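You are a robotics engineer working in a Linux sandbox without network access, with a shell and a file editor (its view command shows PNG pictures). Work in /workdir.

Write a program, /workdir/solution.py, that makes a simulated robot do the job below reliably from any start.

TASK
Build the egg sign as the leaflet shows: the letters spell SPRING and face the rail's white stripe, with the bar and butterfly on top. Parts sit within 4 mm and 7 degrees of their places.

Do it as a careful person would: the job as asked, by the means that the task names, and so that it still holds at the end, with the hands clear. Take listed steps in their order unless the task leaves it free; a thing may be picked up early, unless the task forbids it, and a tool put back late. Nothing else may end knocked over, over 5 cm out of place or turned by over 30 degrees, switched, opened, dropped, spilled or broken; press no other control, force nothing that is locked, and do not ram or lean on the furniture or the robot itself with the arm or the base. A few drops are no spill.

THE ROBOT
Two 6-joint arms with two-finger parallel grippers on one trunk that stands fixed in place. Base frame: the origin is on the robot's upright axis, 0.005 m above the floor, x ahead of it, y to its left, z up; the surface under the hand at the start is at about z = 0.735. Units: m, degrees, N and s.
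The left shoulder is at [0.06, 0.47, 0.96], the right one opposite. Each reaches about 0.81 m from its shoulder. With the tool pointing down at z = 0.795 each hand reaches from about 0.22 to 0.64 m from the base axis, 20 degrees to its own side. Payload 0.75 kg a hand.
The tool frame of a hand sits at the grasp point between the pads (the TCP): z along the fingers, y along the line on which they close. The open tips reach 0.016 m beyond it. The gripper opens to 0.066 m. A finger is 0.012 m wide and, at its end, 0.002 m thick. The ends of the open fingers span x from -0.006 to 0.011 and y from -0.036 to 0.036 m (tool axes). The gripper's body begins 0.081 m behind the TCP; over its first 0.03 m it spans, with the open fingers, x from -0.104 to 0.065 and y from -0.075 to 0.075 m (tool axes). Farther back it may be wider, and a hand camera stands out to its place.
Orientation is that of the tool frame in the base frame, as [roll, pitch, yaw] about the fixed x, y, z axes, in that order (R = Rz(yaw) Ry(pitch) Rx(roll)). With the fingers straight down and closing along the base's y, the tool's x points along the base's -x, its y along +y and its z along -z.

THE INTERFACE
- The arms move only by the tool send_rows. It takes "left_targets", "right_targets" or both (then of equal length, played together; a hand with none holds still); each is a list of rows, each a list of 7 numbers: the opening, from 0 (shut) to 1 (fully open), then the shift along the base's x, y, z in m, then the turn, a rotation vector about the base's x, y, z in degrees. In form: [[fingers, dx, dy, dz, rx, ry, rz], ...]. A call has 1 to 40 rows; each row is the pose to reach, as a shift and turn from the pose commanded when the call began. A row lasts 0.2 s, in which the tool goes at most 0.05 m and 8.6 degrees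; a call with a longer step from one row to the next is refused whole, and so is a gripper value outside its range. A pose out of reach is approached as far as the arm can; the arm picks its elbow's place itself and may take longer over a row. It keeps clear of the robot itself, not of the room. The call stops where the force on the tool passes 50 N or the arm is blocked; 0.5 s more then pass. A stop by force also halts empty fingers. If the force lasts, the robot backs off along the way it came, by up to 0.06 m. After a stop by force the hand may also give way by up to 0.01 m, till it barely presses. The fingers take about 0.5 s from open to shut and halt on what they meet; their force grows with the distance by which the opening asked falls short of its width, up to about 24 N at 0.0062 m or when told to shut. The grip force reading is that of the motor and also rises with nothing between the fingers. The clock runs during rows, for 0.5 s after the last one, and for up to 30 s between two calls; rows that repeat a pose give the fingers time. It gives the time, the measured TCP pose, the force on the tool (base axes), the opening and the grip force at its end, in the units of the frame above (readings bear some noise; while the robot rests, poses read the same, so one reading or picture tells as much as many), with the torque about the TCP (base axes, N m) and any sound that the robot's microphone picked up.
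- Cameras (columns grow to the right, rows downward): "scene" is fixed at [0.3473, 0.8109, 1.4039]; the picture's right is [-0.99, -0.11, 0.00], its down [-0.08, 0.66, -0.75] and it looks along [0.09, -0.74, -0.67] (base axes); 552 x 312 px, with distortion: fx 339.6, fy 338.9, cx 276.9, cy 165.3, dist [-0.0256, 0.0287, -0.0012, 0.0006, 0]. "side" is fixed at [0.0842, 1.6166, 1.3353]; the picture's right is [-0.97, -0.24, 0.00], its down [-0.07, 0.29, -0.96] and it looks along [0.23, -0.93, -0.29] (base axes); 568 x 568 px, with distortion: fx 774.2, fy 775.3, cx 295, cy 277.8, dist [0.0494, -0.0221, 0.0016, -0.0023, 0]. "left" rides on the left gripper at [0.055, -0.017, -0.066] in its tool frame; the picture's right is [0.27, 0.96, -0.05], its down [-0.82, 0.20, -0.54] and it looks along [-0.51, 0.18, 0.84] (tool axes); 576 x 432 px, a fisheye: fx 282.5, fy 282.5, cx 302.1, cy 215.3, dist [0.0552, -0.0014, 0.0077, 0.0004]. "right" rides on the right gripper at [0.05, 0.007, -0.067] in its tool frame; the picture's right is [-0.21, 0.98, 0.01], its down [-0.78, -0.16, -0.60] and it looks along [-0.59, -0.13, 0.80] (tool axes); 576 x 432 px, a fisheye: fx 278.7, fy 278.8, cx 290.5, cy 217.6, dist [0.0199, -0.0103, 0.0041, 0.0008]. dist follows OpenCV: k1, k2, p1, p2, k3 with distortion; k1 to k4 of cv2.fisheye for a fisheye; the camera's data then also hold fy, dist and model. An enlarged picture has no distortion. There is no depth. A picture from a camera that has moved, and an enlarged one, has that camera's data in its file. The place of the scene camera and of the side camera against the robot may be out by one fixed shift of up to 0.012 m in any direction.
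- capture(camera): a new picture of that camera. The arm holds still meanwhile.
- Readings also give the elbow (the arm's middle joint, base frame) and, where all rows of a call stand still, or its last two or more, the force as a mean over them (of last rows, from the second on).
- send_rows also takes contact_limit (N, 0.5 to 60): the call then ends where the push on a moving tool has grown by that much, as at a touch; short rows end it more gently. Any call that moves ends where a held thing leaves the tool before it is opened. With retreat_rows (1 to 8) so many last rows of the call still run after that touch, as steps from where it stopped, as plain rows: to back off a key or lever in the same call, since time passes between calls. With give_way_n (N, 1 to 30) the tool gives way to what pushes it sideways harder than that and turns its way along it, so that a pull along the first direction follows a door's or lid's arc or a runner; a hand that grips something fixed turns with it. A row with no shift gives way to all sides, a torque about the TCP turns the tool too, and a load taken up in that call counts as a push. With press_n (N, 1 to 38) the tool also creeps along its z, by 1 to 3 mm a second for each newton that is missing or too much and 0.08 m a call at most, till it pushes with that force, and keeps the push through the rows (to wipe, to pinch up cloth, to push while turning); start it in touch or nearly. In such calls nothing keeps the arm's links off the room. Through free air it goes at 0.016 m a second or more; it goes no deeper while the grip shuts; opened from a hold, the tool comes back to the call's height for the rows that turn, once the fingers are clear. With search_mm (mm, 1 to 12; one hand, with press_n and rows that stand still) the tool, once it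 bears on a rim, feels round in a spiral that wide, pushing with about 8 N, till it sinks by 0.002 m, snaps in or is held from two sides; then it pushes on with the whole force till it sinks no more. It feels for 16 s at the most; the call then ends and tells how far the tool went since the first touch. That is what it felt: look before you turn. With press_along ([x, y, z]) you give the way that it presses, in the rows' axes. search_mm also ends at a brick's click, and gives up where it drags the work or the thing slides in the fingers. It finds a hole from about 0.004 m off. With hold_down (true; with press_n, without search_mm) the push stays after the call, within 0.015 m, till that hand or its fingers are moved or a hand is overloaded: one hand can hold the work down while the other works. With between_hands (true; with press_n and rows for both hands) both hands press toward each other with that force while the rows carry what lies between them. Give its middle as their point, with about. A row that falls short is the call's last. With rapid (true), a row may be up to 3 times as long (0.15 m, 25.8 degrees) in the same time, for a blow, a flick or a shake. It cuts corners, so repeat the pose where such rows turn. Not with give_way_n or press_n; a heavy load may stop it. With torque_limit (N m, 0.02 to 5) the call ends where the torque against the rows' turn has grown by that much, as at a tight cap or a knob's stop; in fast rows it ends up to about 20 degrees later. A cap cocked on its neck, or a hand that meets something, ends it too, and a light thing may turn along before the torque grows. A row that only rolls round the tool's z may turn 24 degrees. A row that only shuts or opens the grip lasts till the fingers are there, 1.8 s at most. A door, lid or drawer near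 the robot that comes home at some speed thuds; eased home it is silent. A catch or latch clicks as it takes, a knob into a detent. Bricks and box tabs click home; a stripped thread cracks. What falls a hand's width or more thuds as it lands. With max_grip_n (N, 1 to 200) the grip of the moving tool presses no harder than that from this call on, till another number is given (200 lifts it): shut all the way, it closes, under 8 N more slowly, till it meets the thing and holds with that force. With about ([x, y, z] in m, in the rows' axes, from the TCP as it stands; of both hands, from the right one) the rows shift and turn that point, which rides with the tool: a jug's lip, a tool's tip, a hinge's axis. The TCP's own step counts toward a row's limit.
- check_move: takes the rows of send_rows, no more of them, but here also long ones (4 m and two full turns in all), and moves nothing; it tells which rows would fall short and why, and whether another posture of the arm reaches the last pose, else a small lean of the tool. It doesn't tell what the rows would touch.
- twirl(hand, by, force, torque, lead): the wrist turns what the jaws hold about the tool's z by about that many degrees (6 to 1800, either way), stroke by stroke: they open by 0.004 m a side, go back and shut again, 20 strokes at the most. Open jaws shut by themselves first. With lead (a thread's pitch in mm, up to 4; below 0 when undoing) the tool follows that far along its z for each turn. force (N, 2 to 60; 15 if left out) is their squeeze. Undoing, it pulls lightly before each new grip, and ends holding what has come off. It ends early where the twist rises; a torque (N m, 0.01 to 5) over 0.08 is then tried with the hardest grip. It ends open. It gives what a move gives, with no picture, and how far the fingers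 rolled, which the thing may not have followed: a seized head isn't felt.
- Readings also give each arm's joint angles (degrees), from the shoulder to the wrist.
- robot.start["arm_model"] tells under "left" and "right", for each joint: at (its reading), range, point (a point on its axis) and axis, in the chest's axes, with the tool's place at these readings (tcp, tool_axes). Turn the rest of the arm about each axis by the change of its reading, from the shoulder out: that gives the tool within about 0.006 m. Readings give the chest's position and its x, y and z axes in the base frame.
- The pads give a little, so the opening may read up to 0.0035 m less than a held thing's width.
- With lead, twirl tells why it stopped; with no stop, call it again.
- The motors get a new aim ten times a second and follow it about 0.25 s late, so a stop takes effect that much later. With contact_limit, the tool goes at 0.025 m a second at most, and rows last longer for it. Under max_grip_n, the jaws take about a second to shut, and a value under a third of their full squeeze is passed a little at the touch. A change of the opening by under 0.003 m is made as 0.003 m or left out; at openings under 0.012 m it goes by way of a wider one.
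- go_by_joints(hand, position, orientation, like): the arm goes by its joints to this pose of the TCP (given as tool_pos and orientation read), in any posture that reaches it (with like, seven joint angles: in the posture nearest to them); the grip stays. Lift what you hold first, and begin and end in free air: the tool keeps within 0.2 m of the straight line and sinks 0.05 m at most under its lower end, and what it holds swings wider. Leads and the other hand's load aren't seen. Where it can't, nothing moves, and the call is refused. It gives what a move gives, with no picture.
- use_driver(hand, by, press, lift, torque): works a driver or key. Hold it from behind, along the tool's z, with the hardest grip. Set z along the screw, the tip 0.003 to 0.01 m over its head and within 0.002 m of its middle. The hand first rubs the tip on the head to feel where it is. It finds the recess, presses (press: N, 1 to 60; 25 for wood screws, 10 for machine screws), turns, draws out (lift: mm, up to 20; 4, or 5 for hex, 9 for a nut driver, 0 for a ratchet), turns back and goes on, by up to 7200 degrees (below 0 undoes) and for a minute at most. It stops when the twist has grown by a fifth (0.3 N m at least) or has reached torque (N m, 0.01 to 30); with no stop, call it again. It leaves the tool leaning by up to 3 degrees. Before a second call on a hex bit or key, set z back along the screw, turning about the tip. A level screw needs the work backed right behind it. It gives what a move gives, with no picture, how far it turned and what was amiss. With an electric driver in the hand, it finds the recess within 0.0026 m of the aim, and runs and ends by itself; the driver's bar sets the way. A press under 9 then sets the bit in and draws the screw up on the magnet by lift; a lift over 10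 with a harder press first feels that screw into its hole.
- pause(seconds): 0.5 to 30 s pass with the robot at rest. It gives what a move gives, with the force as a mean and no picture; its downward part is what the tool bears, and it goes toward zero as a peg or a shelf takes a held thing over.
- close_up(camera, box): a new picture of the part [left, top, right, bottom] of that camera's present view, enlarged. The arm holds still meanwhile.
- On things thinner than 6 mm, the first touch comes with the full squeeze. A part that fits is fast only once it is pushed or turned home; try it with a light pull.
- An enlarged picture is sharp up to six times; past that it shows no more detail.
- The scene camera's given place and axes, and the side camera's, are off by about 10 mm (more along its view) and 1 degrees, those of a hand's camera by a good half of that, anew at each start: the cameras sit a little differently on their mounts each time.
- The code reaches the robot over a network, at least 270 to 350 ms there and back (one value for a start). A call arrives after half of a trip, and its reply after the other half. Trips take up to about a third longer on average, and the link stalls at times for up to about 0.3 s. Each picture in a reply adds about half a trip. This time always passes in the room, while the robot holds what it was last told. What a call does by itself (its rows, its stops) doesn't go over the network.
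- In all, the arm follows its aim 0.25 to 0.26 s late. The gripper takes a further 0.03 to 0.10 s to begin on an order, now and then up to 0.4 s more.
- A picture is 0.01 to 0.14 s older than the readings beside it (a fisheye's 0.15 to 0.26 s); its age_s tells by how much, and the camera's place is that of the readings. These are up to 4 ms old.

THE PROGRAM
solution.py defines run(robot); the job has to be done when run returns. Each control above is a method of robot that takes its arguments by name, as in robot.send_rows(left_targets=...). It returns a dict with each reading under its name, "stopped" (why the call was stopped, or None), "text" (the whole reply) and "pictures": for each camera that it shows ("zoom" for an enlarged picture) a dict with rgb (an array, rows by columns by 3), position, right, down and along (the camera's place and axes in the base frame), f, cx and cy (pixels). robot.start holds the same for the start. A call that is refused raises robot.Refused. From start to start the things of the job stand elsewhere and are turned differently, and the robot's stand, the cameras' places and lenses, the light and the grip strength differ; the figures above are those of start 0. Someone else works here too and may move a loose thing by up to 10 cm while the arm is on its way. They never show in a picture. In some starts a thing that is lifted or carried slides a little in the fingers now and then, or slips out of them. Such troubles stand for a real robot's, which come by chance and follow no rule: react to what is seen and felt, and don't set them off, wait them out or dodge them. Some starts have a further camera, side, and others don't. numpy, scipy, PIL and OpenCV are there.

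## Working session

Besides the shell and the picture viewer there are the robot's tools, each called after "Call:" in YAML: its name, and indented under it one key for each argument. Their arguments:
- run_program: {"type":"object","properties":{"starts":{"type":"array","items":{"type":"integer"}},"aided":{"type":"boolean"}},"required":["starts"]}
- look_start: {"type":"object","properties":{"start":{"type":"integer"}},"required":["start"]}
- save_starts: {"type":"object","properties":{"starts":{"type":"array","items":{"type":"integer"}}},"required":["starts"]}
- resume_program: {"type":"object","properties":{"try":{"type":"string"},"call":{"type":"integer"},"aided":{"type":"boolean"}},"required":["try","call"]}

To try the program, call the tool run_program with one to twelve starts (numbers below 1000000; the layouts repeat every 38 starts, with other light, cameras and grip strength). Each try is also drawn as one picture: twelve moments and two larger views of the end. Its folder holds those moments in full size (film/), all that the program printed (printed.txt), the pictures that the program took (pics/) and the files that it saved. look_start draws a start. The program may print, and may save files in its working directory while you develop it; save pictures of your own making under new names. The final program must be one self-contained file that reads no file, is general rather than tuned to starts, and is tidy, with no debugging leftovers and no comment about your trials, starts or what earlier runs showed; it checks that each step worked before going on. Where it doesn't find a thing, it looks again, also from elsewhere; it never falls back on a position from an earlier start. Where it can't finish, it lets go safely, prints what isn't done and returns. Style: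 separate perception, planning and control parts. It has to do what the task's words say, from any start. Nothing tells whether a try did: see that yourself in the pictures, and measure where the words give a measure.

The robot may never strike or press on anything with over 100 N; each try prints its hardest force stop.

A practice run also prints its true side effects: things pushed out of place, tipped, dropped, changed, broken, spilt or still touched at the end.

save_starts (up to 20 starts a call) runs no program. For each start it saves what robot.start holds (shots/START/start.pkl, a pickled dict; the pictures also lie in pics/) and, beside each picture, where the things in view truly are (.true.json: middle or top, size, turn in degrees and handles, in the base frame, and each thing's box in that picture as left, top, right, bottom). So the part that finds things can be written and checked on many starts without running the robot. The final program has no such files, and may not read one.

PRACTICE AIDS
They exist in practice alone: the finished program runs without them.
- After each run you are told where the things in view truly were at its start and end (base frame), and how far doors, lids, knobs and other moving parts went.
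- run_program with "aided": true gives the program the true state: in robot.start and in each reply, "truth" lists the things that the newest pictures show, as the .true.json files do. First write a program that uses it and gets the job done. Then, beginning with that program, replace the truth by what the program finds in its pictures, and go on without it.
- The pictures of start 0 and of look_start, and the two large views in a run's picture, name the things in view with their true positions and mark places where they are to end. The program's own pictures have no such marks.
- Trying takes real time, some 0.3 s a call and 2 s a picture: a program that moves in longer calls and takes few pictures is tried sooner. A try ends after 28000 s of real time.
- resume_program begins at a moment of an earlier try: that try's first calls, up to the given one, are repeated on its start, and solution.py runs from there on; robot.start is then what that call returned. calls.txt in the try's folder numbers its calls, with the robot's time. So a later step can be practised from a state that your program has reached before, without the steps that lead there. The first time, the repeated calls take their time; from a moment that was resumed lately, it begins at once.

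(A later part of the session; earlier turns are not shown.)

Call:
run_program:
  starts: [176,191,192,41,196,197,199,201,202,203,204,205]
  aided: true

```text
start 176: the program ran to its end; ended at 903 s after 515 calls; force stops 0; side effects: none; picture: runs/031_start176/film.png
truly, at the start (base frame, m): slotted sign rail middle [0.542, 0.033, 0.756], turned 24.0 degrees; top bar middle [0.555, 0.285, 0.766], turned 174.0 degrees; wooden butterfly middle [0.632, 0.221, 0.792], turned 97.0 degrees; beaded spindle middle [0.445, 0.197, 0.817], turned -105.0 degrees; beaded spindle middle [0.534, 0.208, 0.817], turned -107.0 degrees; letter egg middle [0.521, -0.431, 0.788], turned -115.0 degrees; letter egg middle [0.444, -0.314, 0.788], turned -116.0 degrees; letter egg middle [0.413, -0.381, 0.788], turned -115.0 degrees; letter egg middle [0.475, -0.248, 0.788], turned 65.0 degrees; letter egg middle [0.583, -0.298, 0.788], turned 65.0 degrees; letter egg middle [0.552, -0.364, 0.788], turned 65.0 degrees; spray bottle middle [0.572, 0.471, 0.878], turned 46.0 degrees; letter board middle [0.507, -0.343, 0.755], turned -115.0 degrees
truly, at the end (base frame, m): slotted sign rail middle [0.421, -0.029, 0.756], turned 72.0 degrees; top bar middle [0.421, -0.03, 0.863], turned 72.0 degrees; wooden butterfly middle [0.421, -0.03, 0.888], turned 72.0 degrees; beaded spindle middle [0.469, 0.117, 0.812], turned -160.0 degrees; beaded spindle middle [0.373, -0.176, 0.812], turned -87.0 degrees; letter egg middle [0.385, -0.139, 0.789], turned 72.0 degrees; letter egg middle [0.399, -0.095, 0.789], turned 72.0 degrees; letter egg middle [0.414, -0.051, 0.789], turned 72.0 degrees; letter egg middle [0.429, -0.007, 0.789], turned 72.0 degrees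; letter egg middle [0.443, 0.037, 0.789], turned 72.0 degrees; letter egg middle [0.458, 0.082, 0.789], turned 72.0 degrees; spray bottle middle [0.572, 0.471, 0.878], turned 46.0 degrees
True
10 done 0 troubles 1061 115 GOOD 1.3mm 0deg

start 191: the program ran to its end; ended at 882 s after 500 calls; force stops 0; side effects: none; picture: runs/031_start191/film.png
truly, at the start (base frame, m): slotted sign rail middle [0.486, -0.044, 0.753], turned 152.0 degrees; top bar middle [0.452, 0.276, 0.763], turned -6.0 degrees; wooden butterfly middle [0.526, 0.192, 0.79], turned 84.0 degrees; beaded spindle middle [0.331, 0.213, 0.817], turned -117.0 degrees; beaded spindle middle [0.423, 0.203, 0.817], turned -132.0 degrees; letter egg middle [0.356, -0.258, 0.786], turned -88.0 degrees; letter egg middle [0.359, -0.334, 0.786], turned -88.0 degrees; letter egg middle [0.362, -0.41, 0.786], turned -88.0 degrees; letter egg middle [0.48, -0.253, 0.786], turned -88.0 degrees; letter egg middle [0.485, -0.406, 0.786], turned -88.0 degrees; letter egg middle [0.483, -0.329, 0.786], turned -88.0 degrees; spindle board middle [0.447, 0.237, 0.755], turned -96.0 degrees; letter board middle [0.431, -0.331, 0.752], turned -88.0 degrees
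truly, at the end (base frame, m): slotted sign rail middle [0.485, -0.045, 0.753], turned 152.0 degrees; top bar middle [0.486, -0.045, 0.864], turned 152.0 degrees; wooden butterfly middle [0.486, -0.045, 0.89], turned 152.0 degrees; beaded spindle middle [0.628, -0.12, 0.811], turned 157.0 degrees; beaded spindle middle [0.344, 0.03, 0.811], turned 145.0 degrees; letter egg middle [0.593, -0.102, 0.787], turned 152.0 degrees; letter egg middle [0.55, -0.079, 0.787], turned 152.0 degrees; letter egg middle [0.507, -0.057, 0.787], turned 152.0 degrees; letter egg middle [0.465, -0.034, 0.787], turned 152.0 degrees; letter egg middle [0.421, -0.011, 0.787], turned 152.0 degrees; letter egg middle [0.379, 0.012, 0.787], turned 152.0 degrees; letter board middle [0.429, -0.33, 0.752], turned -88.0 degrees
True
10 done 0 troubles 1066 114 GOOD 1.4mm 0deg

start 192: the program ran to its end; ended at 906 s after 525 calls; force stops 0; side effects: none; picture: runs/031_start192/film.png
truly, at the start (base frame, m): slotted sign rail middle [0.52, -0.008, 0.751], turned -105.0 degrees; top bar middle [0.414, 0.37, 0.757], turned 15.0 degrees; wooden butterfly middle [0.522, 0.254, 0.788], turned 85.0 degrees; beaded spindle middle [0.329, 0.271, 0.814], turned -125.0 degrees; beaded spindle middle [0.421, 0.263, 0.814], turned -58.0 degrees; letter egg middle [0.378, -0.424, 0.784], turned -79.0 degrees; letter egg middle [0.363, -0.35, 0.784], turned 101.0 degrees; letter egg middle [0.498, -0.401, 0.784], turned 101.0 degrees; letter egg middle [0.469, -0.253, 0.784], turned -79.0 degrees; letter egg middle [0.483, -0.327, 0.784], turned 104.0 degrees; letter egg middle [0.349, -0.277, 0.784], turned 97.0 degrees; spindle board middle [0.444, 0.296, 0.754],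 turned -95.0 degrees; letter board middle [0.433, -0.337, 0.751], turned -79.0 degrees
truly, at the end (base frame, m): slotted sign rail middle [0.349, -0.013, 0.751], turned -107.0 degrees; top bar middle [0.349, -0.013, 0.861], turned -107.0 degrees; wooden butterfly middle [0.349, -0.014, 0.887], turned 73.0 degrees; beaded spindle middle [0.303, -0.165, 0.809], turned -107.0 degrees; beaded spindle middle [0.395, 0.139, 0.809], turned -69.0 degrees; letter egg middle [0.384, 0.102, 0.785], turned -107.0 degrees; letter egg middle [0.37, 0.056, 0.785], turned -107.0 degrees; letter egg middle [0.356, 0.01, 0.785], turned -107.0 degrees; letter egg middle [0.342, -0.035, 0.785], turned -107.0 degrees; letter egg middle [0.328, -0.081, 0.785], turned -107.0 degrees; letter egg middle [0.314, -0.127, 0.785], turned -107.0 degrees; letter board middle [0.432, -0.337, 0.751], turned -79.0 degrees
True
10 done 0 troubles 1073 111 GOOD 1.0mm 0deg

start 41: the program ran to its end; ended at 989 s after 538 calls; force stops 0; side effects: none; picture: runs/031_start41/film.png
truly, at the start (base frame, m): slotted sign rail middle [0.418, 0.047, 0.747], turned -71.0 degrees; top bar middle [0.423, 0.529, 0.746], turned -21.0 degrees; wooden butterfly middle [0.507, 0.304, 0.784], turned 91.0 degrees; beaded spindle middle [0.313, 0.301, 0.81], turned 162.0 degrees; beaded spindle middle [0.405, 0.303, 0.81], turned -51.0 degrees; letter egg middle [0.455, -0.228, 0.78], turned 89.0 degrees; letter egg middle [0.331, -0.378, 0.78], turned 89.0 degrees; letter egg middle [0.455, -0.304, 0.78], turned -91.0 degrees; letter egg middle [0.332, -0.302, 0.78], turned 89.0 degrees; letter egg middle [0.333, -0.226, 0.78], turned -91.0 degrees; letter egg middle [0.454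, -0.379, 0.78], turned 89.0 degrees; letter board middle [0.403, -0.303, 0.746], turned -91.0 degrees; spindle board middle [0.424, 0.339, 0.749], turned -89.0 degrees
truly, at the end (base frame, m): slotted sign rail middle [0.359, 0.012, 0.747], turned -69.0 degrees; top bar middle [0.36, 0.011, 0.857], turned -69.0 degrees; wooden butterfly middle [0.36, 0.011, 0.883], turned 111.0 degrees; beaded spindle middle [0.302, 0.161, 0.805], turned -175.0 degrees; beaded spindle middle [0.417, -0.137, 0.805], turned -26.0 degrees; letter egg middle [0.317, 0.124, 0.781], turned -68.0 degrees; letter egg middle [0.334, 0.08, 0.781], turned -69.0 degrees; letter egg middle [0.351, 0.035, 0.781], turned -69.0 degrees; letter egg middle [0.368, -0.01, 0.781], turned -69.0 degrees; letter egg middle [0.385, -0.055, 0.781], turned -69.0 degrees; letter egg middle [0.403, -0.1, 0.781], turned -69.0 degrees; spindle board middle [0.424, 0.339, 0.749], turned -89.0 degrees; letter board middle [0.403, -0.303, 0.746], turned -91.0 degrees
True
10 done 0 troubles 1172 109 GOOD 1.5mm 1deg

start 196: the program ran to its end; ended at 1097 s after 578 calls; force stops 0; side effects: none; picture: runs/031_start196/film.png
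truly, at the start (base frame, m): slotted sign rail middle [0.535, 0.103, 0.743], turned -71.0 degrees; top bar middle [0.689, 0.347, 0.738], turned 74.0 degrees; wooden butterfly middle [0.583, 0.357, 0.777], turned 91.0 degrees; beaded spindle middle [0.406, 0.353, 0.801], turned 24.0 degrees; beaded spindle middle [0.49, 0.355, 0.801], turned -85.0 degrees; letter egg middle [0.554, -0.185, 0.773], turned 97.0 degrees; letter egg middle [0.459, -0.334, 0.773], turned 97.0 degrees; letter egg middle [0.451, -0.266, 0.773], turned -83.0 degrees; letter egg middle [0.443, -0.198, 0.773], turned 97.0 degrees; letter egg middle [0.57, -0.322, 0.773], turned -83.0 degrees; letter egg middle [0.562, -0.254, 0.773], turned 97.0 degrees; spindle board middle [0.508, 0.388, 0.746], turned -89.0 degrees; letter board middle [0.516, -0.259, 0.743], turned -83.0 degrees
truly, at the end (base frame, m): slotted sign rail middle [0.413, 0.027, 0.743], turned -90.0 degrees; top bar middle [0.413, 0.026, 0.843], turned 90.0 degrees; wooden butterfly middle [0.413, 0.026, 0.867], turned 90.0 degrees; beaded spindle middle [0.414, 0.172, 0.796], turned 22.0 degrees; beaded spindle middle [0.412, -0.118, 0.796], turned -57.0 degrees; letter egg middle [0.414, 0.136, 0.774], turned -90.0 degrees; letter egg middle [0.414, 0.093, 0.774], turned -91.0 degrees; letter egg middle [0.414, 0.049, 0.774], turned -90.0 degrees; letter egg middle [0.413, 0.005, 0.774], turned -90.0 degrees; letter egg middle [0.413, -0.038, 0.774], turned -90.0 degrees; letter egg middle [0.412, -0.082, 0.774], turned -91.0 degrees
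True
10 done 0 troubles 1239 153 GOOD 1.2mm 1deg

start 197: the program ran to its end; ended at 1013 s after 544 calls; force stops 0; side effects: none; picture: runs/031_start197/film.png
truly, at the start (base frame, m): slotted sign rail middle [0.431, -0.113, 0.753], turned 126.0 degrees; top bar middle [0.523, 0.243, 0.763], turned 180.0 degrees; wooden butterfly middle [0.61, 0.141, 0.792], turned 88.0 degrees; beaded spindle middle [0.407, 0.148, 0.819], turned 57.0 degrees; beaded spindle middle [0.503, 0.145, 0.819], turned -176.0 degrees; letter egg middle [0.355, -0.525, 0.788], turned -82.0 degrees; letter egg middle [0.459, -0.35, 0.788], turned 97.0 degrees; letter egg middle [0.482, -0.506, 0.788], turned 98.0 degrees; letter egg middle [0.332, -0.368, 0.788], turned 98.0 degrees; letter egg middle [0.343, -0.447, 0.788], turned 98.0 degrees; letter egg middle [0.47, -0.428, 0.788], turned -82.0 degrees; letter board middle [0.417, -0.436, 0.752], turned -82.0 degrees; spindle board middle [0.525, 0.181, 0.755], turned -92.0 degrees; egg sign leaflet middle [0.787, -0.179, 0.871], turned -94.0 degrees
truly, at the end (base frame, m): slotted sign rail middle [0.456, 0.012, 0.753], turned -174.0 degrees; top bar middle [0.457, 0.012, 0.868], turned -174.0 degrees; wooden butterfly middle [0.457, 0.013, 0.895], turned -174.0 degrees; beaded spindle middle [0.29, -0.006, 0.814], turned -25.0 degrees; beaded spindle middle [0.622, 0.03, 0.814], turned -122.0 degrees; letter egg middle [0.58, 0.025, 0.789], turned -174.0 degrees; letter egg middle [0.53, 0.02, 0.789], turned -174.0 degrees; letter egg middle [0.481, 0.015, 0.789], turned -174.0 degrees; letter egg middle [0.431, 0.009, 0.789], turned -174.0 degrees; letter egg middle [0.381, 0.004, 0.789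], turned -174.0 degrees; letter egg middle [0.331, -0.002, 0.789], turned -174.0 degrees; letter board middle [0.414, -0.438, 0.752], turned -82.0 degrees
True
10 done 0 troubles 1193 144 GOOD 1.4mm 0deg

start 199: the program ran to its end; ended at 859 s after 508 calls; force stops 0; side effects: none; picture: runs/031_start199/film.png
truly, at the start (base frame, m): slotted sign rail middle [0.489, 0.02, 0.748], turned 149.0 degrees; top bar middle [0.516, 0.339, 0.753], turned -174.0 degrees; wooden butterfly middle [0.582, 0.228, 0.784], turned 81.0 degrees; beaded spindle middle [0.397, 0.256, 0.809], turned 12.0 degrees; beaded spindle middle [0.484, 0.243, 0.809], turned -139.0 degrees; letter egg middle [0.342, -0.23, 0.78], turned 93.0 degrees; letter egg middle [0.346, -0.303, 0.78], turned 93.0 degrees; letter egg middle [0.464, -0.296, 0.78], turned 93.0 degrees; letter egg middle [0.46, -0.223, 0.78], turned 93.0 degrees; letter egg middle [0.468, -0.369, 0.78], turned 93.0 degrees; letter egg middle [0.35, -0.375, 0.78], turned 93.0 degrees; letter board middle [0.415, -0.299, 0.748], turned -87.0 degrees; spindle board middle [0.509, 0.274, 0.751], turned -99.0 degrees
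truly, at the end (base frame, m): slotted sign rail middle [0.416, -0.014, 0.748], turned 140.0 degrees; top bar middle [0.417, -0.013, 0.855], turned 140.0 degrees; wooden butterfly middle [0.417, -0.013, 0.88], turned 140.0 degrees; beaded spindle middle [0.299, 0.085, 0.804], turned -111.0 degrees; beaded spindle middle [0.534, -0.113, 0.804], turned -98.0 degrees; letter egg middle [0.505, -0.088, 0.781], turned 140.0 degrees; letter egg middle [0.47, -0.058, 0.781], turned 140.0 degrees; letter egg middle [0.434, -0.029, 0.781], turned 139.0 degrees; letter egg middle [0.398, 0.001, 0.781], turned 140.0 degrees; letter egg middle [0.363, 0.032, 0.781], turned 140.0 degrees; letter egg middle [0.328, 0.061, 0.781], turned 140.0 degrees; letter board middle [0.415, -0.299, 0.748], turned -87.0 degrees
True
10 done 0 troubles 1022 110 GOOD 1.7mm 1deg

start 201: the program ran to its end; ended at 1051 s after 575 calls; force stops 0; side effects: none; picture: runs/031_start201/film.png
truly, at the start (base frame, m): slotted sign rail middle [0.376, 0.088, 0.757], turned -54.0 degrees; top bar middle [0.56, 0.295, 0.758], turned -87.0 degrees; wooden butterfly middle [0.501, 0.325, 0.79], turned -95.0 degrees; beaded spindle middle [0.325, 0.339, 0.814], turned -107.0 degrees; beaded spindle middle [0.409, 0.332, 0.814], turned -2.0 degrees; letter egg middle [0.478, -0.216, 0.787], turned 100.0 degrees; letter egg middle [0.466, -0.148, 0.787], turned -80.0 degrees; letter egg middle [0.49, -0.284, 0.787], turned -80.0 degrees; letter egg middle [0.38, -0.304, 0.787], turned 100.0 degrees; letter egg middle [0.356, -0.168, 0.787], turned 100.0 degrees; letter egg middle [0.368, -0.236, 0.787], turned 100.0 degrees; letter board middle [0.432, -0.225, 0.756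], turned -80.0 degrees; spindle board middle [0.43, 0.363, 0.759], turned -95.0 degrees
truly, at the end (base frame, m): slotted sign rail middle [0.317, 0.044, 0.757], turned -83.0 degrees; top bar middle [0.317, 0.043, 0.857], turned 97.0 degrees; wooden butterfly middle [0.317, 0.043, 0.881], turned -83.0 degrees; beaded spindle middle [0.3, 0.188, 0.81], turned -97.0 degrees; beaded spindle middle [0.334, -0.1, 0.81], turned 37.0 degrees; letter egg middle [0.304, 0.153, 0.788], turned -84.0 degrees; letter egg middle [0.309, 0.109, 0.788], turned -84.0 degrees; letter egg middle [0.315, 0.066, 0.788], turned -84.0 degrees; letter egg middle [0.32, 0.023, 0.788], turned -83.0 degrees; letter egg middle [0.325, -0.021, 0.788], turned -83.0 degrees; letter egg middle [0.33, -0.064, 0.788], turned -84.0 degrees; spindle board middle [0.427, 0.364, 0.759], turned -95.0 degrees
True
10 done 2 troubles 1229 116 GOOD 1.2mm 1deg

start 202: the program ran to its end; ended at 909 s after 518 calls; force stops 0; side effects: none; picture: runs/031_start202/film.png
truly, at the start (base frame, m): slotted sign rail middle [0.431, 0.08, 0.759], turned -139.0 degrees; top bar middle [0.394, 0.398, 0.765], turned -153.0 degrees; wooden butterfly middle [0.496, 0.326, 0.796], turned -73.0 degrees; beaded spindle middle [0.314, 0.269, 0.821], turned 170.0 degrees; beaded spindle middle [0.4, 0.296, 0.821], turned 96.0 degrees; letter egg middle [0.451, -0.17, 0.792], turned 95.0 degrees; letter egg middle [0.344, -0.329, 0.792], turned 95.0 degrees; letter egg middle [0.331, -0.181, 0.792], turned 95.0 degrees; letter egg middle [0.464, -0.318, 0.792], turned 95.0 degrees; letter egg middle [0.457, -0.244, 0.792], turned 95.0 degrees; letter egg middle [0.337, -0.255,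 0.792], turned 95.0 degrees; spindle board middle [0.409, 0.335, 0.761], turned -73.0 degrees; letter board middle [0.407, -0.249, 0.758], turned -85.0 degrees; egg sign leaflet middle [0.799, 0.137, 0.879], turned -75.0 degrees
truly, at the end (base frame, m): slotted sign rail middle [0.377, 0.041, 0.759], turned -120.0 degrees; top bar middle [0.378, 0.041, 0.868], turned 60.0 degrees; wooden butterfly middle [0.378, 0.041, 0.893], turned -120.0 degrees; beaded spindle middle [0.298, -0.094, 0.816], turned 140.0 degrees; beaded spindle middle [0.457, 0.176, 0.816], turned 47.0 degrees; letter egg middle [0.437, 0.143, 0.793], turned -121.0 degrees; letter egg middle [0.413, 0.103, 0.793], turned -121.0 degrees; letter egg middle [0.39, 0.062, 0.793], turned -121.0 degrees; letter egg middle [0.366, 0.021, 0.793], turned -121.0 degrees; letter egg middle [0.341, -0.019, 0.793], turned -121.0 degrees; letter egg middle [0.317, -0.061, 0.793], turned -121.0 degrees; spindle board middle [0.406, 0.334, 0.761], turned -73.0 degrees
True
10 done 0 troubles 1082 109 GOOD 1.8mm 1deg

start 203: the program ran to its end; ended at 909 s after 523 calls; force stops 0; side effects: none; picture: runs/031_start203/film.png
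truly, at the start (base frame, m): slotted sign rail middle [0.499, -0.011, 0.746], turned -50.0 degrees; top bar middle [0.533, 0.352, 0.753], turned -164.0 degrees; wooden butterfly middle [0.622, 0.28, 0.781], turned 91.0 degrees; beaded spindle middle [0.443, 0.277, 0.805], turned -77.0 degrees; beaded spindle middle [0.528, 0.278, 0.805], turned -21.0 degrees; letter egg middle [0.47, -0.404, 0.777], turned -93.0 degrees; letter egg middle [0.474, -0.334, 0.777], turned -93.0 degrees; letter egg middle [0.478, -0.264, 0.777], turned -93.0 degrees; letter egg middle [0.357, -0.398, 0.777], turned 87.0 degrees; letter egg middle [0.361, -0.328, 0.777], turned 87.0 degrees; letter egg middle [0.364, -0.258, 0.777], turned 87.0 degrees; letter board middle [0.427, -0.332, 0.746], turned -93.0 degrees; spindle board middle [0.546, 0.312, 0.749], turned -89.0 degrees; spray bottle middle [0.692, -0.325, 0.869], turned 139.0 degrees
truly, at the end (base frame, m): slotted sign rail middle [0.38, -0.007, 0.746], turned -69.0 degrees; top bar middle [0.38, -0.008, 0.848], turned -69.0 degrees; wooden butterfly middle [0.38, -0.008, 0.872], turned 112.0 degrees; beaded spindle middle [0.327, 0.13, 0.8], turned -56.0 degrees; beaded spindle middle [0.434, -0.145, 0.8], turned 17.0 degrees; letter egg middle [0.34, 0.097, 0.778], turned -69.0 degrees; letter egg middle [0.357, 0.055, 0.778], turned -69.0 degrees; letter egg middle [0.373, 0.014, 0.778], turned -69.0 degrees; letter egg middle [0.388, -0.028, 0.778], turned -69.0 degrees; letter egg middle [0.405, -0.069, 0.778], turned -69.0 degrees; letter egg middle [0.421, -0.111, 0.778], turned -69.0 degrees; letter board middle [0.425, -0.332, 0.746], turned -93.0 degrees
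True
10 done 0 troubles 1066 111 GOOD 1.4mm 1deg

start 204: the program ran to its end; ended at 922 s after 514 calls; force stops 0; side effects: none; picture: runs/031_start204/film.png
truly, at the start (base frame, m): slotted sign rail middle [0.522, -0.035, 0.753], turned -49.0 degrees; top bar middle [0.469, 0.316, 0.761], turned -176.0 degrees; wooden butterfly middle [0.595, 0.223, 0.787], turned -94.0 degrees; beaded spindle middle [0.418, 0.237, 0.811], turned 147.0 degrees; beaded spindle middle [0.502, 0.23, 0.811], turned 29.0 degrees; letter egg middle [0.351, -0.415, 0.784], turned 64.0 degrees; letter egg middle [0.482, -0.402, 0.784], turned 64.0 degrees; letter egg middle [0.452, -0.464, 0.784], turned -116.0 degrees; letter egg middle [0.412, -0.29, 0.784], turned -116.0 degrees; letter egg middle [0.381, -0.353, 0.784], turned 64.0 degrees; letter egg middle [0.513, -0.34, 0.784], turned 64.0 degrees; letter board middle [0.44, -0.381, 0.753], turned -116.0 degrees; spindle board middle [0.523, 0.262, 0.756], turned -94.0 degrees
truly, at the end (base frame, m): slotted sign rail middle [0.402, -0.01, 0.753], turned -57.0 degrees; top bar middle [0.402, -0.011, 0.854], turned 123.0 degrees; wooden butterfly middle [0.403, -0.011, 0.878], turned -57.0 degrees; beaded spindle middle [0.323, 0.112, 0.807], turned -176.0 degrees; beaded spindle middle [0.482, -0.133, 0.807], turned 35.0 degrees; letter egg middle [0.343, 0.083, 0.785], turned -56.0 degrees; letter egg middle [0.366, 0.045, 0.785], turned -57.0 degrees; letter egg middle [0.39, 0.008, 0.785], turned -58.0 degrees; letter egg middle [0.414, -0.029, 0.785], turned -57.0 degrees; letter egg middle [0.438, -0.066, 0.785], turned -58.0 degrees; letter egg middle [0.462, -0.103, 0.785],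 turned -57.0 degrees; letter board middle [0.439, -0.381, 0.753], turned -116.0 degrees; spray bottle middle [0.588, 0.484, 0.876], turned -154.0 degrees
True
10 done 0 troubles 1088 117 GOOD 1.5mm 1deg

start 205: the program ran to its end; ended at 957 s after 554 calls; force stops 0; side effects: none; picture: runs/031_start205/film.png
truly, at the start (base frame, m): slotted sign rail middle [0.478, 0.07, 0.759], turned -13.0 degrees; top bar middle [0.463, 0.42, 0.769], turned -169.0 degrees; wooden butterfly middle [0.556, 0.358, 0.797], turned -90.0 degrees; beaded spindle middle [0.358, 0.358, 0.823], turned -174.0 degrees; beaded spindle middle [0.452, 0.358, 0.823], turned 50.0 degrees; letter egg middle [0.479, -0.276, 0.793], turned -92.0 degrees; letter egg middle [0.354, -0.276, 0.793], turned 90.0 degrees; letter egg middle [0.355, -0.122, 0.793], turned 90.0 degrees; letter egg middle [0.354, -0.199, 0.793], turned -90.0 degrees; letter egg middle [0.48, -0.122, 0.793], turned 90.0 degrees; letter egg middle [0.479, -0.199, 0.793], turned -93.0 degrees; letter board middle [0.427, -0.199, 0.758], turned -90.0 degrees; spray bottle middle [0.703, -0.322, 0.88], turned -17.0 degrees; spindle board middle [0.472, 0.394, 0.761], turned -90.0 degrees
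truly, at the end (base frame, m): slotted sign rail middle [0.321, 0.123, 0.759], turned -86.0 degrees; top bar middle [0.321, 0.122, 0.871], turned 94.0 degrees; wooden butterfly middle [0.321, 0.122, 0.898], turned -86.0 degrees; beaded spindle middle [0.333, -0.039, 0.818], turned -170.0 degrees; beaded spindle middle [0.309, 0.284, 0.818], turned 54.0 degrees; letter egg middle [0.312, 0.245, 0.794], turned -85.0 degrees; letter egg middle [0.315, 0.196, 0.794], turned -86.0 degrees; letter egg middle [0.319, 0.148, 0.794], turned -85.0 degrees; letter egg middle [0.323, 0.098, 0.794], turned -85.0 degrees; letter egg middle [0.327, 0.049, 0.794], turned -86.0 degrees; letter egg middle [0.33, 0.001, 0.794], turned -86.0 degrees; spindle board middle [0.472, 0.394, 0.761], turned -90.0 degrees
True
10 done 0 troubles 1151 119 GOOD 1.2mm 1deg
```

```bash
cd /workdir; cat dev/tr.sh; bash dev/tr.sh 031; grep -n "true:" runs/031_*/log.txt; for d in runs/02[2-7]_*; do rm -f $d/rec.pkl; done; du -sh runs
```

```text
for d in /workdir/runs/$1*; do echo "-- $(basename $d) enters $(grep -c ' enter ' $d/log.txt) puts $(grep -c '== put' $d/log.txt)"; grep 'TROUBLE\|  (\|lack\|hand over' $d/log.txt | cut -c1-${2:-110} | head -${3:-12}; done
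-- 031_start176 enters 10 puts 10
#56   (true: slotted sign rail moved [-117.  -60.    0.])
-- 031_start191 enters 11 puts 10
-- 031_start192 enters 11 puts 10
#60   (true: slotted sign rail moved [-167.   -6.    0.])
-- 031_start196 enters 11 puts 11
#51   (true: slotted sign rail moved [-122.  -77.    0.])
-- 031_start197 enters 12 puts 10
#106   (true: slotted sign rail moved [ 28. 109.   0.])
#167   (true: slotted sign rail moved [-4. 15.  0.])
-- 031_start199 enters 10 puts 10
#54   (true: slotted sign rail moved [-73. -33.   0.])
-- 031_start201 enters 20 puts 11
#46   (true: slotted sign rail moved [-41.  54.   0.])
#48 TROUBLE lost sight of the rail
#66   (true: slotted sign rail moved [-18. -96.   0.])
#422 TROUBLE the right arm was stopped: stopped in row 13 (right hand): the arm was blocked (upper arm on some
-- 031_start202 enters 10 puts 10
#55   (true: slotted sign rail moved [-58. -38.   0.])
-- 031_start203 enters 11 puts 10
#55   (true: slotted sign rail moved [-115.    3.    0.])
-- 031_start204 enters 10 puts 10
#55   (true: slotted sign rail moved [-116.   23.    0.])
-- 031_start205 enters 15 puts 11
#52   (true: slotted sign rail moved [-156.   55.    0.])
-- 031_start41 enters 17 puts 10
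#53   (true: slotted sign rail moved [-55. -33.   0.])
runs/031_start176/log.txt:42:#56   (true: slotted sign rail moved [-117.  -60.    0.])
runs/031_start192/log.txt:41:#60   (true: slotted sign rail moved [-167.   -6.    0.])
runs/031_start196/log.txt:39:#51   (true: slotted sign rail moved [-122.  -77.    0.])
runs/031_start197/log.txt:64:#106   (true: slotted sign rail moved [ 28. 109.   0.])
runs/031_start197/log.txt:93:#167   (true: slotted sign rail moved [-4. 15.  0.])
runs/031_start199/log.txt:39:#54   (true: slotted sign rail moved [-73. -33.   0.])
runs/031_start201/log.txt:37:#46   (true: slotted sign rail moved [-41.  54.   0.])
runs/031_start201/log.txt:50:#66   (true: slotted sign rail moved [-18. -96.   0.])
runs/031_start202/log.txt:41:#55   (true: slotted sign rail moved [-58. -38.   0.])
runs/031_start203/log.txt:39:#55   (true: slotted sign rail moved [-115.    3.    0.])
runs/031_start204/log.txt:41:#55   (true: slotted sign rail moved [-116.   23.    0.])
runs/031_start205/log.txt:39:#52   (true: slotted sign rail moved [-156.   55.    0.])
runs/031_start41/log.txt:40:#53   (true: slotted sign rail moved [-55. -33.   0.])
21G	runs
```

```bash
cd /workdir && cat src/a_head.py src/c_control.py
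```

```text
"""Builds the egg sign: six letter eggs and two spindles in the rail, then the bar and the butterfly.

The file has five parts:
  geometry    poses and the shapes of the kit and of the hand
  control     the arms: kinematics, friction compensation, moves
  perception  fits the shapes to the edges in the pictures, which also calibrates the arms
  planning    grasps, viewpoints and where to slide the work so that it can be reached
  task        the steps of the leaflet, each one checked by looking
Lengths are in metres and angles in radians.
"""
import collections
import functools
import itertools
from dataclasses import dataclass, replace

import cv2
import numpy as np
from scipy import ndimage
from scipy.optimize import linear_sum_assignment
from scipy.spatial import ConvexHull
from scipy.spatial.distance import cdist
from scipy.spatial.transform import Rotation

MM = 0.001
DEG = np.pi / 180
X, Y, Z = np.eye(3)


class Trouble(Exception):
    """A step did not work."""


# ====================================================================== geometry: poses

def pose(rotation=None, position=(0, 0, 0)):
    result = np.eye(4)
    if rotation is not None:
        result[:3, :3] = rotation
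    result[:3, 3] = position
    return result


def poses(rotations, positions):
    result = np.zeros(np.broadcast_shapes(rotations.shape[:-2], np.shape(positions)[:-1]) + (4, 4))
    result[..., :3, :3], result[..., :3, 3], result[..., 3, 3] = rotations, positions, 1
    return result


def about_y(angle):
    c, s, o = np.cos(angle), np.sin(angle), np.zeros_like(angle)
    return np.stack([c, o, s, o, o + 1, o, -s, o, c], -1).reshape(*np.shape(angle), 3, 3)


def about_z(angle):
    c, s, o = np.cos(angle), np.sin(angle), np.zeros_like(angle)
    return np.stack([c, -s, o, s, c, o, o, o, o + 1], -1).reshape(*np.shape(angle), 3, 3)


def shift(x=0.0, y=0.0, z=0.0):
    return pose(None, (x, y, z))


def turn(vector):
    return pose(cv2.Rodrigues(np.array(vector, float))[0])


def turns(count):
    return np.array([turn(Z * 2 * np.pi * k / count) for k in range(count)])


def flat_pose(x, y, yaw, z=0.0):
    return shift(x, y, z) @ turn(Z * yaw)


def from_twist(twist):
    return pose(cv2.Rodrigues(np.array(twist[3:], float))[0], twist[:3])


def inverse(T):
    return np.linalg.inv(T)


def carry(T, points):
    return np.asarray(points, float) @ T[:3, :3].T + T[:3, 3]


def carry_each(frames, points):
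    return points @ np.swapaxes(frames[..., :3, :3], -1, -2) + frames[..., None, :3, 3]


def rotation_vector(R):
    return Rotation.from_matrix(R[..., :3, :3]).as_rotvec()


def difference(goal, now):
    """The shift and the turn, in the outer axes, that lead from one pose to the other."""
    return np.r_[goal[:3, 3] - now[:3, 3], rotation_vector(goal[:3, :3] @ now[:3, :3].T)]


def moved(T, step):
    return pose(turn(step[3:])[:3, :3] @ T[:3, :3], T[:3, 3] + step[:3])


def between(start, end, fraction):
    return moved(start, difference(end, start) * fraction)


def yaw_of(T):
    return np.arctan2(T[1, 0], T[0, 0])


def wrap(angle):
    return (angle + np.pi) % (2 * np.pi) - np.pi


def norm(vectors):
    return np.linalg.norm(vectors, axis=-1)


def unit(vectors):
    vectors = np.asarray(vectors, float)
    return vectors / np.maximum(norm(vectors), 1e-12)[..., None]


def beyond(planes, points):
    """How far points lie outside a convex patch of the table, given by the equations of its sides."""
    return (points[..., :2] @ planes[:, :2].T + planes[:, 2]).max(-1)


def spreads(mm, degrees):
    return np.r_[np.ones(3) * mm * MM, np.ones(3) * degrees * DEG]


class Numbers:
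    """An array that perception may adjust."""

    def __init__(self, values):
        self.state = np.array(values, float)

    def step_from(self, state, step):
        self.state = state + step


class Frame:
    """A pose that perception may adjust. Its state is relative to the parent on which it rides."""

    def __init__(self, state=None, parent=None):
        self.state = np.eye(4) if state is None else state
        self.parent = parent

    @property
    def pose(self):
        return self.state if self.parent is None else self.parent.pose @ self.state

    @property
    def position(self):
        return self.pose[:3, 3]

    def put(self, T, parent=None):
        self.parent = parent
        self.state = T if parent is None else inverse(parent.pose) @ T

    def step_from(self, state, step):
        self.state = state @ from_twist(step)


# ====================================================================== control

class Kinematics:
    """An arm with a ball wrist. Its angles: swing, shoulder, elbow, forearm roll, wrist bend, tool roll.
    All methods take whole arrays of angles or poses."""

    def __init__(self, model, chest):
        used = [0, 1, 3, 4, 5, 6]
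        points = carry(chest, np.array(model['point'])[used])
        tool = chest @ pose(Rotation.from_matrix(np.transpose(model['tool_axes'])).as_matrix(), model['tcp'])
        self.shoulder = points[1]
        self.upper, self.fore = norm(points[2] - points[1]), norm(points[4] - points[2])
        self.hand = norm(tool[:3, 3] - points[4])
        angles = self.solve(tool)[0]
        signs = np.sign((self.axes(angles) * (np.array(model['axis'])[used] @ chest[:3, :3].T)).sum(1))
        travel = (np.array(model['range'])[used] - np.array(model['at'])[used, None]) * DEG
        self.low, self.high = np.sort(angles[:, None] + signs[:, None] * travel, axis=1).T
        self.low[4] = 8 * DEG

    def axes(self, q):
        swing = about_z(q[0])
        forearm = swing @ about_y(q[1] + q[2]) @ about_z(q[3])
        return np.array([Z, swing[:, 1], swing[:, 1], forearm[:, 2], forearm[:, 1], (forearm @ about_y(q[4]))[:, 2]])

    def links(self, q):
        """The elbow's place, the wrist's place and the tool's pose."""
        swing = about_z(q[..., 0])
        forearm = swing @ about_y(q[..., 1] + q[..., 2])
        elbow = self.shoulder + self.upper * (swing @ about_y(q[..., 1]))[..., 2]
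        wrist = elbow + self.fore * forearm[..., 2]
        tool = forearm @ about_z(q[..., 3]) @ about_y(q[..., 4]) @ about_z(q[..., 5])
        return elbow, wrist, poses(tool, wrist + self.hand * tool[..., 2])

    def tool(self, q):
        return self.links(q)[2]

    def wrist_offset(self, tool):
        return tool[..., :3, 3] - self.hand * tool[..., :3, 2] - self.shoulder

    def solve(self, tool):
        """The angles, and by how much the arm could still stretch."""
        wrist = self.wrist_offset(tool)
        span = norm(wrist)
        elbow = np.arccos(np.clip((span ** 2 - self.upper ** 2 - self.fore ** 2) / (2 * self.upper * self.fore), -1, 1))
        shoulder = (np.arctan2(norm(wrist[..., :2]), wrist[..., 2])
                    - np.arctan2(self.fore * np.sin(elbow), self.upper + self.fore * np.cos(elbow)))
        swing = np.arctan2(wrist[..., 1], wrist[..., 0])
        rest = np.swapaxes(about_z(swing) @ about_y(shoulder + elbow), -1, -2) @ tool[..., :3, :3]
        angles = [swing, shoulder, elbow, np.arctan2(rest[..., 1, 2], rest[..., 0, 2]),
                  np.arccos(np.clip(rest[..., 2, 2], -1, 1)), np.arctan2(rest[..., 2, 1], -rest[..., 2, 0])]
        return np.stack(angles, -1), self.upper + self.fore - span


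def tool_down(heading, lean=0.0, roll=0.0):
    """The camera looks toward the heading; with a lean the fingers point that way too."""
    return turn(Z * heading) @ turn(X * roll) @ turn(Y * (np.pi - lean))


FULL_OPENING = 66 * MM
FINGERS = {side: finger_shape(side) for side in (-1, 1)}
PALM = palm_shape()
CAMERA = camera_shape()
LINK = link_shape()


def camera_pose(picture):
    axes = np.array([picture['right'], picture['down'], picture['along']], float).T
    return pose(Rotation.from_matrix(axes).as_matrix(), picture['position'])


class Stance(Frame):
    """Where the tool truly is at one reading of the joints; its state takes up the reading's noise."""

    def __init__(self, arm):
        super().__init__()
        self.arm, self.angles, self.opening = arm, arm.angles, arm.opening
        self.load = arm.load(self.angles)
        self.camera = Rider(arm.mount, self)
        self.fingers = [Body('finger', shape, state=shift(y=side * self.opening / 2), parent=self)
                        for side, shape in FINGERS.items()]
        self.bodies = self.fingers + [Body('palm', PALM, parent=self), Body('camera', CAMERA, parent=self.camera)]
        swing, shoulder, elbow = self.angles[:3]
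        for origin, slope in ((arm.kinematics.shoulder, shoulder), (arm.kinematics.links(self.angles)[0], shoulder + elbow)):
            self.bodies.append(Body('link', LINK, state=pose(about_z(swing) @ about_y(slope), origin)))
        self._errors = None

    @property
    def pose(self):
        errors = self.arm.errors.state
        if errors is not self._errors:
            self._errors = errors
            self._tool = self.arm.kinematics.tool(self.angles + errors[:6] + errors[6:] * self.load)
        return self._tool @ self.state


class Rider(Frame):
    """A shared frame, such as a camera's mount, riding on one stance."""

    def __init__(self, frame, parent):
        super().__init__(None, parent)
        self.frame = frame

    @property
    def pose(self):
        return self.parent.pose @ self.frame.state


class Friction:
    """Tells how far each joint comes to rest from its command: it sags under its load and sticks within a band.
    The terms (offset, sag per load, band, band per load) are learnt from the moves, by a Kalman filter to each joint."""

    TERMS = np.array([(0, 0, 0.4, 0), (0, 1.5, 0.1, 0.7), (0, 0.8, 0.15, 0), (0, 0.6, 0.12, 0), (0, 0.4, 0.04, 0),
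                      (0, 0, 0.24, 0)]) * DEG
    SCATTER = np.array([0.09, 0.14, 0.2, 0.15, 0.24, 0.2]) * DEG

    def __init__(self):
        self.terms = self.TERMS.copy()
        self.covariance = np.tile(np.diag((np.array([0.15, 0.4, 0.15, 0.15]) * DEG) ** 2), (6, 1, 1))

    @staticmethod
    def factors(load, heading):
        return np.c_[np.ones(6), load, -heading, -heading * np.abs(load)]

    def lag(self, load, heading):
        return (self.terms * self.factors(load, heading)).sum(1)

    def learn(self, load, heading, lag, travel):
        drift = np.diag((np.array([0.05, 0, 0.03, 0]) * DEG) ** 2)
        for joint in np.flatnonzero(heading):
            factors = self.factors(load, heading)[joint]
            covariance = self.covariance[joint] + drift * min(0.15 + travel[joint] / (5 * DEG), 1)
            gain = covariance @ factors / (factors @ covariance @ factors + self.SCATTER[joint] ** 2)
            self.terms[joint] += gain * np.clip(lag[joint] - self.terms[joint] @ factors, -0.7 * DEG, 0.7 * DEG)
            self.covariance[joint] = covariance - np.outer(gain, factors @ covariance)


class Arm:
    """Moves one arm. Goals are true poses: `errors` holds each joint's offset and sag against its reading,
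    which perception estimates."""

    def __init__(self, robot, side):
        start = robot.start
        self.robot, self.side = robot, side
        self.sign = 1 if side == 'left' else -1
        chest = pose(np.transpose(start['chest axes']), start['chest position'])
        self.kinematics = Kinematics(start['arm_model'][side], chest)
        self.errors = Numbers(np.zeros(12))
        self.mount = Frame(inverse(self.read_pose(start)) @ camera_pose(start['pictures'][side]))
        self.tool = Frame()
        self.angles = self.joint_readings = self.opening = None
        self.take_reading(start)
        self.command = self.angles
        self.fingers = min(self.opening / FULL_OPENING, 1.0)
        self.command_known = False
        self.friction = Friction()
        self.heading = np.zeros(6)
        self.other = None
        self.held = None

    # ---- readings

    def read_pose(self, reply):
        rotation = Rotation.from_euler('xyz', reply[self.side + '_orientation'], degrees=True)
        return pose(rotation.as_matrix(), reply[self.side + '_tool_pos'])

    def take_reading(self, reply):
        self.angles = self.kinematics.solve(self.read_pose(reply))[0]
        self.joint_readings = list(reply[self.side + '_joint angles'])
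        self.opening = reply[self.side + '_opening']
        self.tool.parent = Stance(self)

    @property
    def stance(self):
        return self.tool.parent

    def load(self, q):
        """The pull of gravity on each joint, as a share of its greatest."""
        elbow, wrist, tool = self.kinematics.links(q)
        origins = np.array([wrist, self.kinematics.shoulder, elbow, wrist, wrist, wrist])
        moments = -np.cross(self.kinematics.axes(q), wrist + 0.08 * tool[:3, 2] - origins)[:, 2]
        return moments / [1, 0.6, 0.38, 0.08, 0.08, 1]

    def true_angles(self):
        return self.angles + self.errors.state[:6] + self.errors.state[6:] * self.stance.load

    def as_read(self, true):
        read = true - self.errors.state[:6]
        return read - self.errors.state[6:] * self.load(read)

    def spare_reach(self, tool):
        """How much farther the arm could stretch at these true poses; negative where they can't be had."""
        q, spare = self.kinematics.solve(tool)
        q = q - self.errors.state[:6]
        inside = ((q > self.kinematics.low + 3 * DEG) & (q < self.kinematics.high - 3 * DEG)).all(-1)
        return np.where(inside | (spare < 2 * MM), spare - 2 * MM, -1.0)

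    # ---- rows

    def synchronise(self):
        """Rows count from the commanded pose, which can't be read; a move by joints, in free air, sets it."""
        command = self.angles - self.friction.lag(self.stance.load, np.zeros(6))
        tool = self.kinematics.tool(command)
        orientation = Rotation.from_matrix(tool[:3, :3]).as_euler('xyz', degrees=True)
        self.take_reading(self.robot.go_by_joints(hand=self.side, position=tool[:3, 3].tolist(),
                                                  orientation=orientation.tolist(), like=self.joint_readings))
        self.command, self.command_known = command, True

    def send(self, commands, fingers=None):
        """Plays joint commands, one to a row."""
        self.fingers = self.fingers if fingers is None else float(np.clip(fingers, 0, 1))
        commands = np.clip(commands, np.maximum(self.kinematics.low, [-9, -9, 6 * DEG, -9, -9, -9]),
                           self.kinematics.high - 0.5 * DEG)
        points = np.r_[[self.command], commands]
        tools = self.kinematics.tool(points)
        sizes = [max(norm(step[:3]) / 0.046, norm(step[3:]) / (8 * DEG)) for step in map(difference, tools[1:], tools)]
        commands = np.vstack([np.linspace(a, b, int(size) + 2)[1:] for a, b, size in zip(points, commands, sizes)])
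        while len(commands):
            origin = self.kinematics.tool(self.command)
            steps = np.array([difference(T, origin) for T in self.kinematics.tool(commands[:40])])
            count = int(np.argmax(np.r_[norm(steps[:, 3:]) > 140 * DEG, True]))
            rows = np.c_[np.full(count, self.fingers), steps[:count, :3], steps[:count, 3:] / DEG]
            reply = self.robot.send_rows(**{self.side + '_targets': rows.tolist()})
            self.command, commands = commands[count - 1], commands[count:]
            self.take_reading(reply)
            self.command_known &= 'out of reach' not in reply['text']
            if reply['stopped'] or np.abs(self.command - self.angles).max() > 12 * DEG:
                self.command, self.command_known = self.angles, False
                raise Trouble('the %s arm was stopped: %s' % (self.side, reply['stopped'] or 'it fell short'))

    def follow(self, path, free=True, shake=0.0):
        """Leads the joints' readings along a path, with the friction made up for. Moves in free air teach it."""
        commands, farthest = [], self.angles
        heading, lag = np.zeros(6), self.angles - self.command
        for q in path:
            turns = (np.abs(q - farthest) > 0.03 * DEG) & (np.sign(q - farthest) != heading)
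            heading = np.where(turns, np.sign(q - farthest), heading)
            farthest = np.where((q - farthest) * heading > 0, q, farthest)
            lag = np.where(heading == 0, lag, self.friction.lag(self.load(q), heading))
            commands.append(q - lag)
        travel = np.abs(path[-1] - self.angles)
        self.send(np.array(commands) + shake)
        if free:
            self.friction.learn(self.stance.load, heading, self.angles - self.command, travel)
        self.heading = np.where(heading == 0, self.heading, heading)

    def glide(self, waypoints, speed=1.0, free=True):
        """Goes through waypoints, given as true joint angles, easing in and out."""
        points = np.array([self.angles] + [self.as_read(q) for q in waypoints])
        tools = self.kinematics.tool(points)
        steps = np.array([difference(b, a) for a, b in zip(tools, tools[1:])])
        work = np.max([norm(steps[:, :3]) / (0.035 * speed), norm(steps[:, 3:]) / (7 * DEG * min(2 * speed, 1)),
                       np.abs(np.diff(points, axis=0)).max(1) / (9 * DEG)], axis=0)
        work = np.r_[0, np.cumsum(work + 1e-6)]
        ramp = int(np.clip(2 + 1.5 * np.sqrt(work[-1]), 2, 5))
        count = int(np.ceil(work[-1])) + ramp
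        pace = np.minimum(np.minimum(np.arange(1, count + 1) / 3, (np.arange(count, 0, -1) / (ramp + 1)) ** 1.5), 1)
        while pace.sum() < work[-1]:
            pace = np.insert(pace, pace.argmax(), 1)
        done = np.cumsum(pace) / pace.sum() * work[-1]
        self.follow(np.array([np.interp(done, work, column) for column in points.T]).T, free)

    # ---- moves of the tool

    def joint_path(self, tools):
        q, spare = self.kinematics.solve(np.array(tools))
        if spare.min() < 0 or np.abs(np.diff(np.r_[[self.true_angles()], q], axis=0)).max() > 60 * DEG:
            raise Trouble('the %s arm cannot reach there' % self.side)
        return q

    def move_straight(self, *goals, speed=0.3, free=True):
        tools = [self.tool.pose]
        for goal in goals:
            start = tools[-1]
            step = difference(goal, start)
            count = int(max(norm(step[:3]) / (8 * MM), norm(step[3:]) / (4 * DEG))) + 1
            tools += [between(start, goal, k / count) for k in range(1, count + 1)]
        self.glide(self.joint_path(tools[1:]), speed, free)

    def wiggle(self, goal, point, radius, rows=12):
        """Brings a point of the tool frame over its goal and presses it down there, circling by the wrist."""
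        start = self.tool.pose
        rise = self.miss(goal, point)[2]
        shares = np.arange(1, rows + 1) / rows
        tools = [shift(z=rise * share) @ between(start, shift(z=-rise) @ goal, min(4 * share, 1)) for share in shares]
        phases = np.arange(rows) * 2 * np.pi / 5
        circles = radius * np.c_[np.cos(phases), np.sin(phases)] * np.minimum(3 * (1 - shares), 1)[:, None]
        wrist = self.effects(point)[[0, 1, 5], 3:] * [[1], [1], [0.15]]
        shake = np.c_[np.zeros((rows, 3)), circles @ np.linalg.pinv(wrist, 0.05)[:, :2].T]
        self.follow([self.as_read(q) for q in self.joint_path(tools)], False, shake)

    def miss(self, goal, point):
        """How far a point of the tool frame and the tool's turn are from where the goal has them."""
        return np.r_[carry(goal, point) - carry(self.tool.pose, point), difference(goal, self.tool.pose)[3:]]

    def effects(self, point):
        """How a point of the tool frame and the tool's turn change with each joint."""
        q = self.true_angles()
        elbow, wrist, tool = self.kinematics.links(q)
        axes = self.kinematics.axes(q)
        origins = np.array([self.kinematics.shoulder] * 2 + [elbow] + [wrist] * 3)
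        return np.c_[np.cross(axes, carry(tool, point) - origins), axes].T

    def settle(self, goal, point, mm, degrees, tries):
        """Corrects the pose until the point is within these tolerances of its goal."""
        for _ in range(tries):
            if (np.abs(self.miss(goal, point)) < spreads(mm, degrees)).all():
                break
            step = self.as_read(self.joint_path([goal])[0]) - self.angles
            self.follow([self.angles + step * share for share in (0.5, 0.9, 1)])

    def relax(self):
        """Takes the push out of the arm where it stands."""
        ends = np.sort([self.friction.lag(self.stance.load, np.full(6, side)) for side in (-0.6, 0.6)], axis=0)
        self.send(np.linspace(self.command, self.angles - np.clip(self.angles - self.command, *ends), 3)[1:])

    def set_fingers(self, opening):
        self.send(np.array([self.command] * 3), opening / FULL_OPENING)
```

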